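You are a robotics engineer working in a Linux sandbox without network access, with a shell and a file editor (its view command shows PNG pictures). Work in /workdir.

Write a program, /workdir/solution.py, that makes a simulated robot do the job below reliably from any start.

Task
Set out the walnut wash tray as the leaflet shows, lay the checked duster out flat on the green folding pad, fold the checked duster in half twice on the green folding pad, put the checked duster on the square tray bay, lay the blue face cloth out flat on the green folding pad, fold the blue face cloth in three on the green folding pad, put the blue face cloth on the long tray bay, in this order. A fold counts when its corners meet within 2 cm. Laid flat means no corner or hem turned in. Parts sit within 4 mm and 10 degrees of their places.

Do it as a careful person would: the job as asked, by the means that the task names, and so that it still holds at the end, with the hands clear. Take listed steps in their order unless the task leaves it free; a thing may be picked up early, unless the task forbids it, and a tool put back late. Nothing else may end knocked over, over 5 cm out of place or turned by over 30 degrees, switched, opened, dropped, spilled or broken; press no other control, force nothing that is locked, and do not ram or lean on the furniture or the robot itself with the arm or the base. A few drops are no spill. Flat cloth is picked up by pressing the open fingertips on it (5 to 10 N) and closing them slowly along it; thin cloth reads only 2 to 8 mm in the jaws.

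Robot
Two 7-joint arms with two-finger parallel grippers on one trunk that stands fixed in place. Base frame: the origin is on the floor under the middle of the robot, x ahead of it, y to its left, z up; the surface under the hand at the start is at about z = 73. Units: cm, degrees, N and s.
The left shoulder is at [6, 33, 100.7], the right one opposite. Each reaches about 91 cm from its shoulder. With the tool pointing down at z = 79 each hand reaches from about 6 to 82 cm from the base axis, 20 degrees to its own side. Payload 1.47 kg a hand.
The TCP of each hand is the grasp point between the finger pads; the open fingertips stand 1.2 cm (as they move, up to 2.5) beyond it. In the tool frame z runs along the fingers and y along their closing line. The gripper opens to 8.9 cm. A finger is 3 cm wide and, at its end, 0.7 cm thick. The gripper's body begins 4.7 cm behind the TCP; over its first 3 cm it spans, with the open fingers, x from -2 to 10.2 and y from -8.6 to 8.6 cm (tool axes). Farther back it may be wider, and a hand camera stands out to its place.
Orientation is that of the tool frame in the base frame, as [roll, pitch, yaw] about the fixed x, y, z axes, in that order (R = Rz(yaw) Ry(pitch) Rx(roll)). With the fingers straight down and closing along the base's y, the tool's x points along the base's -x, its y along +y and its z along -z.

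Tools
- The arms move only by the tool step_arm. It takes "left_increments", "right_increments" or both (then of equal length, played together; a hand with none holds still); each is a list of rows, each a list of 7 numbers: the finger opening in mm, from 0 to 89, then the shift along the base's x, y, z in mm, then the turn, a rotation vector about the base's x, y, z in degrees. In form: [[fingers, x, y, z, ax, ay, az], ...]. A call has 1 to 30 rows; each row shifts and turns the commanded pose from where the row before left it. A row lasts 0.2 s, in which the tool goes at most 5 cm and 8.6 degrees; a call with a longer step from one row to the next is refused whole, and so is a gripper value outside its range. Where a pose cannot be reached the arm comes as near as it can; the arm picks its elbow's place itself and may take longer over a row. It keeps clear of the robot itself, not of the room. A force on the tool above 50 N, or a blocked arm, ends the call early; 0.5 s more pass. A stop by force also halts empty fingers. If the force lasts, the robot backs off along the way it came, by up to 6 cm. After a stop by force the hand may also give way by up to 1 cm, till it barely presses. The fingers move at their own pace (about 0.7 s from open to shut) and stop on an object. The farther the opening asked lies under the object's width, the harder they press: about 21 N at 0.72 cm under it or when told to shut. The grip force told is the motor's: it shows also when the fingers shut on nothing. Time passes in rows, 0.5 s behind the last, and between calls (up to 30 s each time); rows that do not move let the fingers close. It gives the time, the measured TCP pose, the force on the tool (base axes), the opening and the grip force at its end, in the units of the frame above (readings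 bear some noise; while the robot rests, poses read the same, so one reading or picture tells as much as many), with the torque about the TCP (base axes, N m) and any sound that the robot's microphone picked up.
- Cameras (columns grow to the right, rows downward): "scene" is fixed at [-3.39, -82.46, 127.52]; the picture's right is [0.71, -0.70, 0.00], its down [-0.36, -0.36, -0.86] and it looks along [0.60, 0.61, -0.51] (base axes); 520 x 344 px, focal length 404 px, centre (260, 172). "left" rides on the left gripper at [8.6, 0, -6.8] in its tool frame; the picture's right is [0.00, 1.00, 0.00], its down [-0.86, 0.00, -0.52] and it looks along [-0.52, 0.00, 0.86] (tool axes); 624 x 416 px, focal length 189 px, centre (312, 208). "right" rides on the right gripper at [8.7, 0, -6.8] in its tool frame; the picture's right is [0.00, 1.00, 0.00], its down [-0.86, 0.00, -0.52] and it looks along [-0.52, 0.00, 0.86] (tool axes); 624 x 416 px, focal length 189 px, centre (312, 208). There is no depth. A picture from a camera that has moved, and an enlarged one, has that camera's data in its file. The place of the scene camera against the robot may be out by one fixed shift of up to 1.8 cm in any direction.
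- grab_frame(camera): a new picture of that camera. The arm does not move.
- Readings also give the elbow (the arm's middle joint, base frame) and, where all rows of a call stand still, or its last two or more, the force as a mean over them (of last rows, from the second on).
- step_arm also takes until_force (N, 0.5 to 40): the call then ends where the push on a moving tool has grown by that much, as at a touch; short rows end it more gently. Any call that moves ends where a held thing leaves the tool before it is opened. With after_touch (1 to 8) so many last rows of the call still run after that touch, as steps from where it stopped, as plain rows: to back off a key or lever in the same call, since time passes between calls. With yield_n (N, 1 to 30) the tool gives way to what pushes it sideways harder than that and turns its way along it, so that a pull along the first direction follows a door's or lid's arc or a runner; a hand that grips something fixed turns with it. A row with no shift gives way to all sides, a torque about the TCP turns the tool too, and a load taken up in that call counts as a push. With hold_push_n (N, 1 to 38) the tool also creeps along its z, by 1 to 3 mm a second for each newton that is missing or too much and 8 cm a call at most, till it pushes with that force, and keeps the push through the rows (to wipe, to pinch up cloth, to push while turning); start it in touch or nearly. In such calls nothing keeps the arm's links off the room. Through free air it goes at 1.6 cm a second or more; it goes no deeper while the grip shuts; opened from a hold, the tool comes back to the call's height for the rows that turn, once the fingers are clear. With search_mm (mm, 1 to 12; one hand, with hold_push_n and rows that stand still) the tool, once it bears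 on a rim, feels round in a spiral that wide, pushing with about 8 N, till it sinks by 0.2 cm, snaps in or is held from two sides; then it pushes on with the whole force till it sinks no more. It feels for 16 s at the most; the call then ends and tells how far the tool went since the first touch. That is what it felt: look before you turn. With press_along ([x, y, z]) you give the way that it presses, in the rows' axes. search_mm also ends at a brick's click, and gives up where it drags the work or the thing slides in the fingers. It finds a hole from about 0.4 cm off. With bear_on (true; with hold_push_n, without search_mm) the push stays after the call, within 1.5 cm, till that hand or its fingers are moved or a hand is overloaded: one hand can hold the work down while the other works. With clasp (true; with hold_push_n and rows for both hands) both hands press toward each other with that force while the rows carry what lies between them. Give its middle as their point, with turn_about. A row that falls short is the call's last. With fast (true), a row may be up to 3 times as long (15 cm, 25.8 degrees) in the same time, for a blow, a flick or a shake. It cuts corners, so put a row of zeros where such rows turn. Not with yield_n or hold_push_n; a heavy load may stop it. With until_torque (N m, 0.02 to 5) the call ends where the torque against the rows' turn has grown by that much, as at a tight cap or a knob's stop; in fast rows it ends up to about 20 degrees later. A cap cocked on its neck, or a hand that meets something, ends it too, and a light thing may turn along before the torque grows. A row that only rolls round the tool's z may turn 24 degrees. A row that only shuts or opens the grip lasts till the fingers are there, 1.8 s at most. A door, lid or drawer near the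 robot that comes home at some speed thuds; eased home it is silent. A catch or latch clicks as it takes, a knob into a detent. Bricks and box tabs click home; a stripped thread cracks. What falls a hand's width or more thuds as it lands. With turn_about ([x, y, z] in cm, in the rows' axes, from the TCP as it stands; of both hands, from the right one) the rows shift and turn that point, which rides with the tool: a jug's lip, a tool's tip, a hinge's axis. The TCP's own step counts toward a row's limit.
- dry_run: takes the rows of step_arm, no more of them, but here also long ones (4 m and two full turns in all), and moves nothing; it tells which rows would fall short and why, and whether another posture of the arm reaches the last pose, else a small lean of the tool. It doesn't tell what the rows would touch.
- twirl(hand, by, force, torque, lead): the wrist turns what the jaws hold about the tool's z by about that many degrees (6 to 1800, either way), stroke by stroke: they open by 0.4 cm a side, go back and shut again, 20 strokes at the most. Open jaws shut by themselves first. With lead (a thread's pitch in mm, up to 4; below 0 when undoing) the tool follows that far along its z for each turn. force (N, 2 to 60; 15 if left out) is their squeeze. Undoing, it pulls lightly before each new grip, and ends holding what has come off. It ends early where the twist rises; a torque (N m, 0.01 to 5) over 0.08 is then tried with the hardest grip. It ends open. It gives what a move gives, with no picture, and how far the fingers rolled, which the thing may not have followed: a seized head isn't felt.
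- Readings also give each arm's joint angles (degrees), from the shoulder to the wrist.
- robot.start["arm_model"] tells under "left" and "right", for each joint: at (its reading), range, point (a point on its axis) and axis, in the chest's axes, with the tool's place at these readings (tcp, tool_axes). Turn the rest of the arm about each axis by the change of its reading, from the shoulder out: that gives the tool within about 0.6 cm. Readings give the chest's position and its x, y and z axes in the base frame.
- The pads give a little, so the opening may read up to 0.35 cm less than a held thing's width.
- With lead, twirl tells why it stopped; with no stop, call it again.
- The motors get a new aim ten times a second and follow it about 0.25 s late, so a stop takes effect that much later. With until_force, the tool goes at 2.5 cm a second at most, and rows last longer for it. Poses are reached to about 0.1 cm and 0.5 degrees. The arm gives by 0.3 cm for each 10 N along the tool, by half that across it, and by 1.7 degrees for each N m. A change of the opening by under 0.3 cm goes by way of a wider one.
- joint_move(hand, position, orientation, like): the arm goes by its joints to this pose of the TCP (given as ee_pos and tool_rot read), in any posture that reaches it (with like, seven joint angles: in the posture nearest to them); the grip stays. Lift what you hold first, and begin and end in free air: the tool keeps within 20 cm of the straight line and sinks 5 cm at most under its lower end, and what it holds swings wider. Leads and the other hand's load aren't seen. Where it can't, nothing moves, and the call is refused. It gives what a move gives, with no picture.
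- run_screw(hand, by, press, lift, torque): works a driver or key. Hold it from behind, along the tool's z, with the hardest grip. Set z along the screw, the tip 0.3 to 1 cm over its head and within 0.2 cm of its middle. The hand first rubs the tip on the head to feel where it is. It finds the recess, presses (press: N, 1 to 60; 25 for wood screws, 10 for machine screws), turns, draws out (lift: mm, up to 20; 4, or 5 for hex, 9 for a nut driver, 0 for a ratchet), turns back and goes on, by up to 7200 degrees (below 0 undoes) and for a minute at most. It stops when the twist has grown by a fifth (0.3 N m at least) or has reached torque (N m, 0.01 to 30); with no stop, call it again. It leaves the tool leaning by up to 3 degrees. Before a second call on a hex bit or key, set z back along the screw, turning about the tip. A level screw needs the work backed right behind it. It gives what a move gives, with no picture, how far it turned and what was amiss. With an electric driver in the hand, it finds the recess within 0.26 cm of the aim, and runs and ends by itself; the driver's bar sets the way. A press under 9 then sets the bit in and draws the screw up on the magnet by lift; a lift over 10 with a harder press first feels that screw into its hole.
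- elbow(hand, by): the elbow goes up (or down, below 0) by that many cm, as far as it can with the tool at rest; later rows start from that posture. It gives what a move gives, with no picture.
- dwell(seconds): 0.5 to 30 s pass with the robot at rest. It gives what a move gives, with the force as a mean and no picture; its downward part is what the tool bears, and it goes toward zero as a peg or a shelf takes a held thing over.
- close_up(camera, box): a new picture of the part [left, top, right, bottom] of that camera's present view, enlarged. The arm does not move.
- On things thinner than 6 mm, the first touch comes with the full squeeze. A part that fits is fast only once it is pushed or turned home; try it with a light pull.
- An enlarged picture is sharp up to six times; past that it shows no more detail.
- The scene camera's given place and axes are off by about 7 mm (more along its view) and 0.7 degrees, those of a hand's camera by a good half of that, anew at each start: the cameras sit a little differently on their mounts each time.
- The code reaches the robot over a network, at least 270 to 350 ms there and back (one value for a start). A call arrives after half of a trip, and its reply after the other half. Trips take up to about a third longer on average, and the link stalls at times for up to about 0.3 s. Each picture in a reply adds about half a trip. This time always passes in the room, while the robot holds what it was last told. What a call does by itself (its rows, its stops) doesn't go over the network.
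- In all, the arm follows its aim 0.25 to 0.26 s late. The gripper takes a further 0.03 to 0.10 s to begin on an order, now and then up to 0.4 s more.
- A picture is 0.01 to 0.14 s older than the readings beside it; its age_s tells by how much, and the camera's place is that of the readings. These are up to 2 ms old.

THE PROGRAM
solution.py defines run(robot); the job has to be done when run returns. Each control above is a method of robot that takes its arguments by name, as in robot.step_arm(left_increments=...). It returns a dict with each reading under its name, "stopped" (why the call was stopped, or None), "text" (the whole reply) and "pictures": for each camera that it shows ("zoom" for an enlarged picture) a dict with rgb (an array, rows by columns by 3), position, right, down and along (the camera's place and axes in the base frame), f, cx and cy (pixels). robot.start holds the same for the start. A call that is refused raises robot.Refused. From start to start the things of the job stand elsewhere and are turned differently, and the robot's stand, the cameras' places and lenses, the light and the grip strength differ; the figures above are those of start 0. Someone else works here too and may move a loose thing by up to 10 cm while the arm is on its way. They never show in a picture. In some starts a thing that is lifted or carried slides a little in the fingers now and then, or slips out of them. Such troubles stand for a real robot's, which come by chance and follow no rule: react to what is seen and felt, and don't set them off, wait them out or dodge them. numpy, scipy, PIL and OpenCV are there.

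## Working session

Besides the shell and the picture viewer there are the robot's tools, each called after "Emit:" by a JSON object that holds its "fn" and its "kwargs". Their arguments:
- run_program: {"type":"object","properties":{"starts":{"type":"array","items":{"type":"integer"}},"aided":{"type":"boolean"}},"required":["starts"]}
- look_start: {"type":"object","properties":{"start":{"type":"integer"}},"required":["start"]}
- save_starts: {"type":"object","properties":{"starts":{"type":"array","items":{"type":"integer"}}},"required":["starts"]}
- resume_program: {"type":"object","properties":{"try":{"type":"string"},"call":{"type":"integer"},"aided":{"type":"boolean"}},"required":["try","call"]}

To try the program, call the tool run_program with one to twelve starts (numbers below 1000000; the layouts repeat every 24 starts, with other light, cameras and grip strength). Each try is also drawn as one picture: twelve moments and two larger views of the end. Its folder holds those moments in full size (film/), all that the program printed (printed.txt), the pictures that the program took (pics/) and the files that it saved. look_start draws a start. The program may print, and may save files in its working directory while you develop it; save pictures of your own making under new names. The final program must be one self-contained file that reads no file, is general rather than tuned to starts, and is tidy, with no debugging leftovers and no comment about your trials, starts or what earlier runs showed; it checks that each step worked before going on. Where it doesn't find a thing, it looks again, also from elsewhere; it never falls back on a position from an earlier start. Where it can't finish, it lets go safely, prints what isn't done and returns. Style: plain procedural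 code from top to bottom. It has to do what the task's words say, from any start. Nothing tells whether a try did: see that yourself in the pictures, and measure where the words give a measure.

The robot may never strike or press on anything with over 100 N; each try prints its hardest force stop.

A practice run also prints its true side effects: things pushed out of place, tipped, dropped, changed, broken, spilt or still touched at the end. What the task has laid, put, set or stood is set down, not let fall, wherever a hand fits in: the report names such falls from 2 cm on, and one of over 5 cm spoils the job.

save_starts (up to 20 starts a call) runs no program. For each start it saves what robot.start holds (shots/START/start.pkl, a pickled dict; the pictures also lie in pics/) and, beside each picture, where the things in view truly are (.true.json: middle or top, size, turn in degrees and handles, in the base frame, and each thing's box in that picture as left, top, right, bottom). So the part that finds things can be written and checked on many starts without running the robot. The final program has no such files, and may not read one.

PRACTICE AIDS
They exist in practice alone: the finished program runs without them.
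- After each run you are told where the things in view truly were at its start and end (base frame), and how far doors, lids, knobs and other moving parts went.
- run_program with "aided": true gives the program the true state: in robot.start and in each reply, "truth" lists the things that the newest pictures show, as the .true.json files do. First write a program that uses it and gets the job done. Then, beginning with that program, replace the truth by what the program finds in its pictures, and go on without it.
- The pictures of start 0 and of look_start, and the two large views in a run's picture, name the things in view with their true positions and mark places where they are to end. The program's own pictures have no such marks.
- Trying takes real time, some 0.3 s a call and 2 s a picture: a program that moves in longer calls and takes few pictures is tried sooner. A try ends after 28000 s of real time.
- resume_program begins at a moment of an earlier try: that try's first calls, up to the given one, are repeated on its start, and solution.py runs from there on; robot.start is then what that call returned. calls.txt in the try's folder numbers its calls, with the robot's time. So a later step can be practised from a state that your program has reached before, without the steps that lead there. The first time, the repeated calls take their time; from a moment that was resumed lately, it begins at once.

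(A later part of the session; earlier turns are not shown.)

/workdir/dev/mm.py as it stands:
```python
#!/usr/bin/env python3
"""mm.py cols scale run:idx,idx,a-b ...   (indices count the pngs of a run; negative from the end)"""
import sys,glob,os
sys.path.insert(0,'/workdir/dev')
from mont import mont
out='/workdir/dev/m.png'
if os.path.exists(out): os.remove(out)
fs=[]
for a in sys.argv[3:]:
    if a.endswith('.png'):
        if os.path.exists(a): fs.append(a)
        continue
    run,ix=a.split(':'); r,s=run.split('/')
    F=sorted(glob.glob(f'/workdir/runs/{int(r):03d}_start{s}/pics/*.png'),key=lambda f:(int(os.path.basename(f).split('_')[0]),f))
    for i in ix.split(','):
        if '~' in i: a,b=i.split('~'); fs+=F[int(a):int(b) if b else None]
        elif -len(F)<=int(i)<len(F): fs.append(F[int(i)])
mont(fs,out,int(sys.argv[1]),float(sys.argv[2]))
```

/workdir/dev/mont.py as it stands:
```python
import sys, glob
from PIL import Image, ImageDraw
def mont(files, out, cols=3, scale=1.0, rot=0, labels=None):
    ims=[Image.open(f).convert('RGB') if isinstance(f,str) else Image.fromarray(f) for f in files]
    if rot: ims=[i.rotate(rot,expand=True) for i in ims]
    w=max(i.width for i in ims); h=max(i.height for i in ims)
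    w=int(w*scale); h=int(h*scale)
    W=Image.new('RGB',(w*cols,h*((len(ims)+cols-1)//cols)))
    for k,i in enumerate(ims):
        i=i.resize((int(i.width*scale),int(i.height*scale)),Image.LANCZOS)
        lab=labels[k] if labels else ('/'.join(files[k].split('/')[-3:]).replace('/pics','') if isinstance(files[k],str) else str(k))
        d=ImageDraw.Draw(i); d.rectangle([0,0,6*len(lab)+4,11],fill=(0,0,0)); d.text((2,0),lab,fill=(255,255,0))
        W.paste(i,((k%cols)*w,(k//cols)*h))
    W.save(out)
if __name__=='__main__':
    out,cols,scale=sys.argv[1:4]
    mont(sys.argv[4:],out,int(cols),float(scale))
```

View /workdir/dev/m.png

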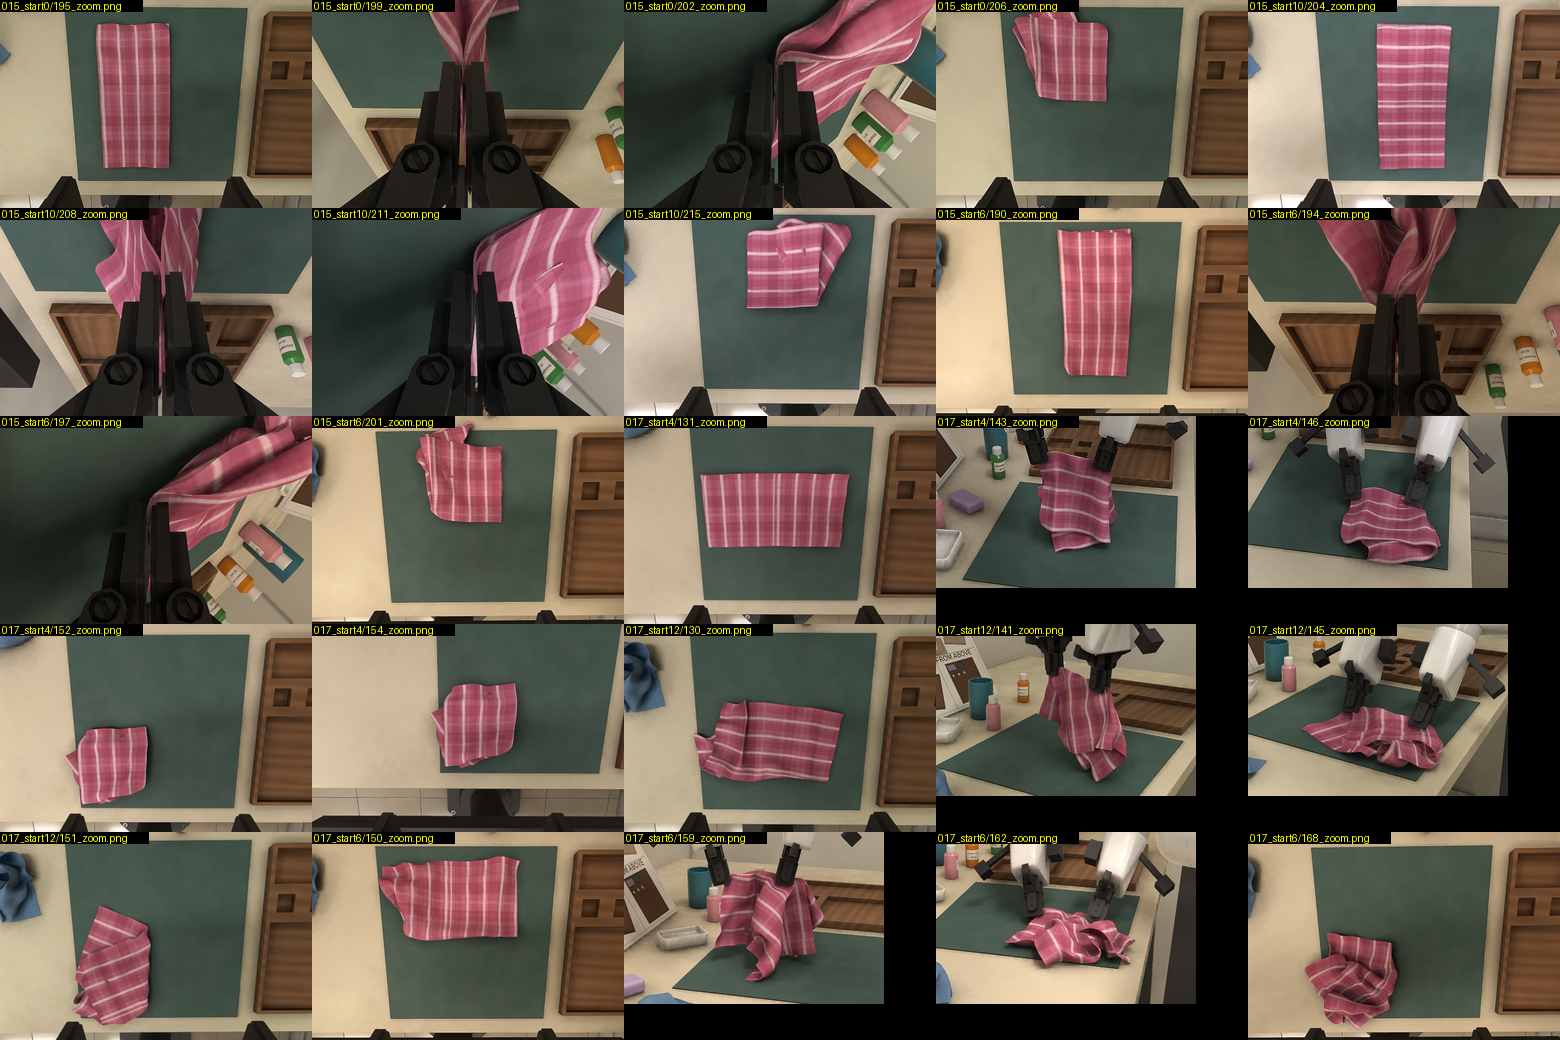

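```bash
cd /workdir && sed -n '/^def put_in_long_bay/,/^LAY/p' runs/016_start0/solution.py | head -40; sed -n '/^def put_in/,/^LAY/p' runs/015_start0/solution.py | head -50;  python3 dev/mm.py 5 0.5 015/3:46~50 016/9:41~45 016/1:36~41 016/7:47~52 017/11:43~48 017/15:38~43; cat dev/mock.py | head -80
```

```text
def put_in_long_bay(cloth, line):
    """The right hand takes the strip by its far end and lays it along the bay."""
    ends, normal = hem_facing(quadrangle(line), AHEAD)
    hang, ahead, spot = CLOTH_SIZE[cloth] - BITE, direction(state['tray'][2]), ends.mean(0) - BITE * normal
    move({'left': park('left')})

    def pose(point, height, way=ahead):
        return {'right': tips('right', point, height, 90 + heading(way))}

    pinch(lambda height: pose(spot, height, normal), 45, {'right': normal})
    move({**pose(spot - 2 * normal, 4, normal), 'step': 1.5}, {**pose(spot - 18 * normal, hang + 1, normal), 'step': 2.5},
         {**pose(spot - 22 * normal, hang + 8), 'step': 2.5})
    view()  # DEV
    if not holds_cloth('right'):
        raise Trouble('the %s was not caught' % cloth)
    end = bay_middle(LONG_BAY) + ahead * (hang - CLOTH_SIZE[cloth] / 2 + 0.5)
    move({**pose(end - (hang + 2) * ahead, hang + 8), 'step': 2.5}, {'rows': 8},
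         {**pose(end - (hang + 1.5) * ahead, hang + 0.8), 'step': 1.5}, {**pose(end - 2 * ahead, 2.8), 'step': 2}, {**pose(end, 0.7), 'step': 1})
    peek(['right'])  # DEV
    let_go(['right'], ahead, 30)
LAY={0: [44.28, 13.46, 100.36, 39.15, -24.67, 106.24], 1: [42.33, 18.68, 101.1, 35.23, -60.4, 101.43], 2: [43.9, 34.62, 105.88, 40.7, -53.02, 106.68], 3: [36.87, 13.17, 107.6, 33.26, -62.38, 98.76], 4: [43.78, 15.01, 105.75, 40.8, -21.86, 107.69], 5: [47.48, 15.26, 97.05, 35.02, -60.63, 101.34], 6: [43.8, 14.95, 99.72, 45.74, -28.57, 103.9], 7: [41.11, 21.31, 105.96, 46.68, -64.76, 99.88], 8: [47.51, 27.54, 101.84, 46.99, -64.39, 105.39], 9: [49.18, 11.56, 97.78, 33.22, -62.4, 101.9], 10: [39.55, 24.02, 104.21, 54.38, -8.93, 99.73], 11: [39.86, 23.5, 103.84, 44.79, -11.66, 104.46], 12: [56.92, 31.8, 99.68, 61.31, -19.17, 97.56], 13: [49.37, 20.31, 97.17, 35.26, -60.37, 105.53], 14: [41.62, 20.23, 104.04, 44.39, -67.52, 103.49], 15: [44.69, 38.35, 101.82, 50.25, -59.56, 100.51], 16: [49.24, 33.67, 97.41, 45.59, -8.03, 102.76], 17: [42.21, 19.03, 101.82, 47.09, -28.04, 102.4], 18: [48.66, 21.99, 97.19, 47.34, -63.94, 100.98], 19: [47.95, 32.76, 102.8, 38.91, -55.88, 104.99], 20: [45.0, 10.72, 98.35, 43.37, -28.65, 102.9], 21: [42.51, 18.3, 106.47, 35.38, -60.23, 101.67], 22: [38.8, 25.25, 105.68, 59.81, -21.16, 97.55], 23: [47.71, 23.99, 97.42, 49.21, -22.22, 98.74]}
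def put_in_square_bay(cloth, line):
    """Both hands take the duster by its last crease and lay it into the bay, drawing it towards the robot."""
    ends, normal = hem_facing(quadrangle(line), -AHEAD)
    hang, ahead = CLOTH_SIZE[cloth] / 2 - 3.4, -direction(state['tray'][2])
    middle, span, angle = stand_abreast(drawn_in(ends, 2.0) - 1.2 * normal)
    pinch(lambda height: abreast(middle, height, span, angle), 45)
    move({**abreast(middle - 2 * normal, 4, span, angle), 'step': 1.5},
         {**abreast(middle - 8 * normal, hang + 6, span, angle), 'step': 2})
    peek()  # DEV
    if not holds_cloth(*HANDS):
        raise Trouble('the %s was not caught' % cloth)
    end = bay_middle(SQUARE_BAY) + ahead * (hang - CLOTH_SIZE[cloth] / 4 + 0.8)

    def pose(point, height):
        return abreast(point, height + 0.3, span, 90 + state['tray'][2])

    move({**pose(end - (hang + 2) * ahead, hang + 6), 'step': 2.5}, {'rows': 3},
         {**pose(end - (hang + 1) * ahead, hang + 0.5), 'step': 1.5}, {**pose(end - 2 * ahead, 2.5), 'step': 2}, {**pose(end, 0.4), 'step': 1})
    peek()  # DEV
    let_go(HANDS, ahead, 30)
    move({'left': park('left')})


def put_in_long_bay(cloth, line):
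    """The right hand takes the strip by its far end and lays it along the bay."""
    ends, normal = hem_facing(quadrangle(line), AHEAD)
    hang, ahead, spot = CLOTH_SIZE[cloth] - 3.4, direction(state['tray'][2]), ends.mean(0) - 1.2 * normal
    move({'left': park('left')})

    def pose(point, height, way=ahead):
        return {'right': tips('right', point, height, 90 + heading(way))}

    pinch(lambda height: pose(spot, height, normal), 45)
    move({**pose(spot - 2 * normal, 4, normal), 'step': 1.5}, {**pose(spot - 18 * normal, hang + 1, normal), 'step': 2.5},
         {**pose(spot - 22 * normal, hang + 8), 'step': 2.5})
    peek(['right'])  # DEV
    if not holds_cloth('right'):
        raise Trouble('the %s was not caught' % cloth)
    end = bay_middle(LONG_BAY) + ahead * (hang - CLOTH_SIZE[cloth] / 2 + 0.5)
    move({**pose(end - (hang + 2) * ahead, hang + 8), 'step': 2.5}, {'rows': 8},
         {**pose(end - (hang + 1.5) * ahead, hang + 0.8), 'step': 1.5}, {**pose(end - 2 * ahead, 2.8), 'step': 2}, {**pose(end, 0.7), 'step': 1})
    peek(['right'])  # DEV
    let_go(['right'], ahead, 30)
LAY={0: [44.28, 13.46, 100.36, 39.15, -24.67, 106.24], 1: [42.33, 18.68, 101.1, 35.23, -60.4, 101.43], 2: [43.9, 34.62, 105.88, 40.7, -53.02, 106.68], 3: [36.87, 13.17, 107.6, 33.26, -62.38, 98.76], 4: [43.78, 15.01, 105.75, 40.8, -21.86, 107.69], 5: [47.48, 15.26, 97.05, 35.02, -60.63, 101.34], 6: [43.8, 14.95, 99.72, 45.74, -28.57, 103.9], 7: [41.11, 21.31, 105.96, 46.68, -64.76, 99.88], 8: [47.51, 27.54, 101.84, 46.99, -64.39, 105.39], 9: [49.18, 11.56, 97.78, 33.22, -62.4, 101.9], 10: [39.55, 24.02, 104.21, 54.38, -8.93, 99.73], 11: [39.86, 23.5, 103.84, 44.79, -11.66, 104.46], 12: [56.92, 31.8, 99.68, 61.31, -19.17, 97.56], 13: [49.37, 20.31, 97.17, 35.26, -60.37, 105.53],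 14: [41.62, 20.23, 104.04, 44.39, -67.52, 103.49], 15: [44.69, 38.35, 101.82, 50.25, -59.56, 100.51], 16: [49.24, 33.67, 97.41, 45.59, -8.03, 102.76], 17: [42.21, 19.03, 101.82, 47.09, -28.04, 102.4], 18: [48.66, 21.99, 97.19, 47.34, -63.94, 100.98], 19: [47.95, 32.76, 102.8, 38.91, -55.88, 104.99], 20: [45.0, 10.72, 98.35, 43.37, -28.65, 102.9], 21: [42.51, 18.3, 106.47, 35.38, -60.23, 101.67], 22: [38.8, 25.25, 105.68, 59.81, -21.16, 97.55], 23: [47.71, 23.99, 97.42, 49.21, -22.22, 98.74]}
import sys,pickle,numpy as np,os,traceback
sys.path.insert(0,'/workdir'); os.chdir('/tmp')
import solution as s
from scipy.spatial.transform import Rotation as R
s.log=lambda *a:print("   ",*a) if "short of" in str(a[0]) and a[1] else 0; s.tell=lambda *a:0; s.tidy_posture=lambda *a:0; s.peek=s.view=lambda *a:0
class Robot:
    class Refused(Exception): pass
    def __init__(r):
        r.start=pickle.load(open('/workdir/shots/0/start.pkl','rb')); r.r={k:v for k,v in r.start.items() if k not in('pictures','truth')}; r.notes={}; r.t=0
    def note(r,k,v,worst=max):
        key=(r.tag,k); r.notes[key]=worst(r.notes.get(key,v),v)
    def step_arm(r,left_increments=None,right_increments=None,**o):
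        rows={'left':left_increments,'right':right_increments}; n=len(left_increments or right_increments); assert 0<n<=30
        r.r=dict(r.r)
        for i in range(n):
            F={}
            for h in s.HANDS:
                if rows[h]:
                    w=np.array(rows[h][i]); assert np.isfinite(w).all() and np.linalg.norm(w[1:4])<=(150 if o.get('fast') else 50) and np.linalg.norm(w[4:])<=8.6
                    r.r[h+'_ee_pos']=(np.array(r.r[h+'_ee_pos'])+w[1:4]/10).tolist()
                    r.r[h+'_tool_rot']=(R.from_rotvec(w[4:],degrees=True)*R.from_euler('xyz',r.r[h+'_tool_rot'],degrees=True)).as_euler('xyz',degrees=True).tolist()
                    r.r[h+'_width']=max(w[0]/10,0.2)
                M=R.from_euler('xyz',r.r[h+'_tool_rot'],degrees=True).as_matrix(); p=np.array(r.r[h+'_ee_pos']); F[h]=p,M
                f=M[:,2]; lean=s.unit(f[:2])*np.degrees(np.arccos(min(1,-f[2]))); T=R.from_rotvec([-lean[1],lean[0],0],degrees=True).as_matrix()@M@s.FINGERS_DOWN
                att=np.r_[s.nearest_turn(s.heading(T[:,0]),s.state['attitude'][h][0],360),lean]
                st=s.stretch(h,p,att)
                if st>63.2: r.note(h[0]+'far',round(st,1))
                if st<18.3: r.note(h[0]+'near',round(st,1),min)
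                d=abs(s.nearest_turn(att[0]-s.bearing(h,p)-180,0,360))
                if d>170: r.note(h[0]+'wrist',round(d))
                if r.pts is not None:
                    c=s.clearance(p,att,r.r[h+'_width'],r.pts)
                    if c<1.0: r.note(h[0]+'clear',round(c,1),min)
                low=min((p+M@[x,y,z])[2] for x,y,z in ((11,2.5,-6.6),(11,-2.5,-6.6),(-6,2,-8.3),(-6,-2,-8.3),(0,6.5,-3.7),(0,-6.5,-3.7)))
                if low<74.7: r.note(h[0]+'low',round(low,1),min)
                if np.linalg.norm(lean)>48 and p[2]<80: r.note(h[0]+'lean',round(np.linalg.norm(lean)))
                F[h]=p,M,att
            pl,Ml,_=F['left']; G=np.array([pl+Ml@[x,y,z] for x,y,z in [(x,y,z) for x in(-6,0,11) for y in(-2,2) for z in(-8.3,-12)]+[(x,y,z) for x in(-3.3,3.3) for y in(-5.3,0,5.3) for z in (-4.7,-12,-20)]])
            c=s.clearance(F['right'][0],F['right'][2],r.r['right_width'],G)
            if c<2.5: r.note('hands',(round(float(c),1),F['left'][0].round().tolist(),F['left'][2].round().tolist(),F['right'][0].round().tolist(),F['right'][2].round().tolist()),min)
        r.t+=0.2*n+0.9
        return dict(r.r,text='ok',stopped=None,pictures={})
def rect(c,a,b,turn=0):
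    return s.placed(np.r_[c,turn],s.rectangle(-a/2,a/2,-b/2,b/2,0.1)[0])
for P in ((50.5,-11.5),(45.5,-6.5),(40.5,-6.5),(50.5,-1.5),(40.5,8.5),(45.5,3.5),(50.5,8.5)):
    r=Robot(); r.tag='start'; r.pts=None; s.begin(r); P=np.array(P); S=s.state
    S.update(pad=np.r_[P,0],tray=np.r_[P+[0,-36],0],heaps=[],leaflet=np.array([P+[31,-25],P+[31,20]]),flip={'left':0,'right':0})
    S['parts']={k:np.r_[P+[0,-36]+v.place,90] for k,v in s.PARTS.items()}
    s.move({h:s.park(h) for h in s.HANDS}); r.notes={}; r.pts=s.obstacles('tray'); W=s.work_place(); D,B=s.DUSTER,s.FACE_CLOTH
    s.close_up=lambda *a:None; s.picture=lambda h:None
    def low(h,c,d):
        top=s.place(s.OTHER[h]); s.move({h:s.goal(top+[0,8*s.SIDE[h],-33],s.OUTWARD[h],s.inward(h,70),0)}); return 36
    s.take_lowest_point=low
    def do(tag,f,*a):
        o=s.outline; s.outline=lambda *a:None; s.look_at(D,P); s.outline=o
        r.tag=tag; t=r.t
        try: f(*a)
        except Exception: print(tag,traceback.format_exc()[-400:])
        r.tag='look'; s.move({h:s.goal(s.at(s.place(h),max(s.place(h)[2],84))) for h in s.HANDS})
    e=np.array([max(P[0]-12,33),P[1]]); tri=np.array([e+[0,-18],e+[18,0],e+[0,18]])
    s.outline=lambda *a: np.vstack([np.linspace(p,q,int(10*s.norm(q-p)),endpoint=False) for p,q in zip(tri,np.roll(tri,-1,0))])
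    do('heap',s.lay_from_heap,D,rect(P+[-8,26],14,15,20))
    for k in range(4):
        L=rect(W,27,27,8); do('relay%d'%k,s.lay_again,D,L,*s.hems(s.quadrangle(L))[k])
    print(P,s.best_hem(D,L,s.AHEAD)[1].round(1),s.fits(L,27,27,1))
    for k in(1,-1): do('hem',s.smooth_hem,rect(W,27,27,3),k*s.AHEAD)
    do('corners',s.smooth_corners,rect(W,28,28,3)); S.update(tilt=3,layers=2)
    do('F1',s.fold_once,D,rect(W,28,28,3)); C=np.array([max(P[0]-1.5,44)-5,P[1]+2])
    s.cloth_mask=lambda *a:np.zeros((2,2)); s.sample=lambda *a:np.zeros(3)
    do('F2',s.fold_again,D,rect(C,14,28))
    do('pack',s.smooth_pack,rect(C+[0,7],14,14),[0.2,0.8])
    do('sled',s.draw_into_square_bay,D,rect(C+[0,7],14,14))
    do('Z',s.fold_in_three,B,rect(W,26,26,3))
    do('slingL',s.sling_into_long_bay,B,rect(W+[0,8.7*(1 if P[1]<0 else -1)],26,9))
    do('anyhow',s.put_down_anyhow)
    T={}
    for (t,k),v in r.notes.items(): T.setdefault(t,[]).append(f'{k}={v}')
    for t,v in T.items(): print('  ',t,*v)
```

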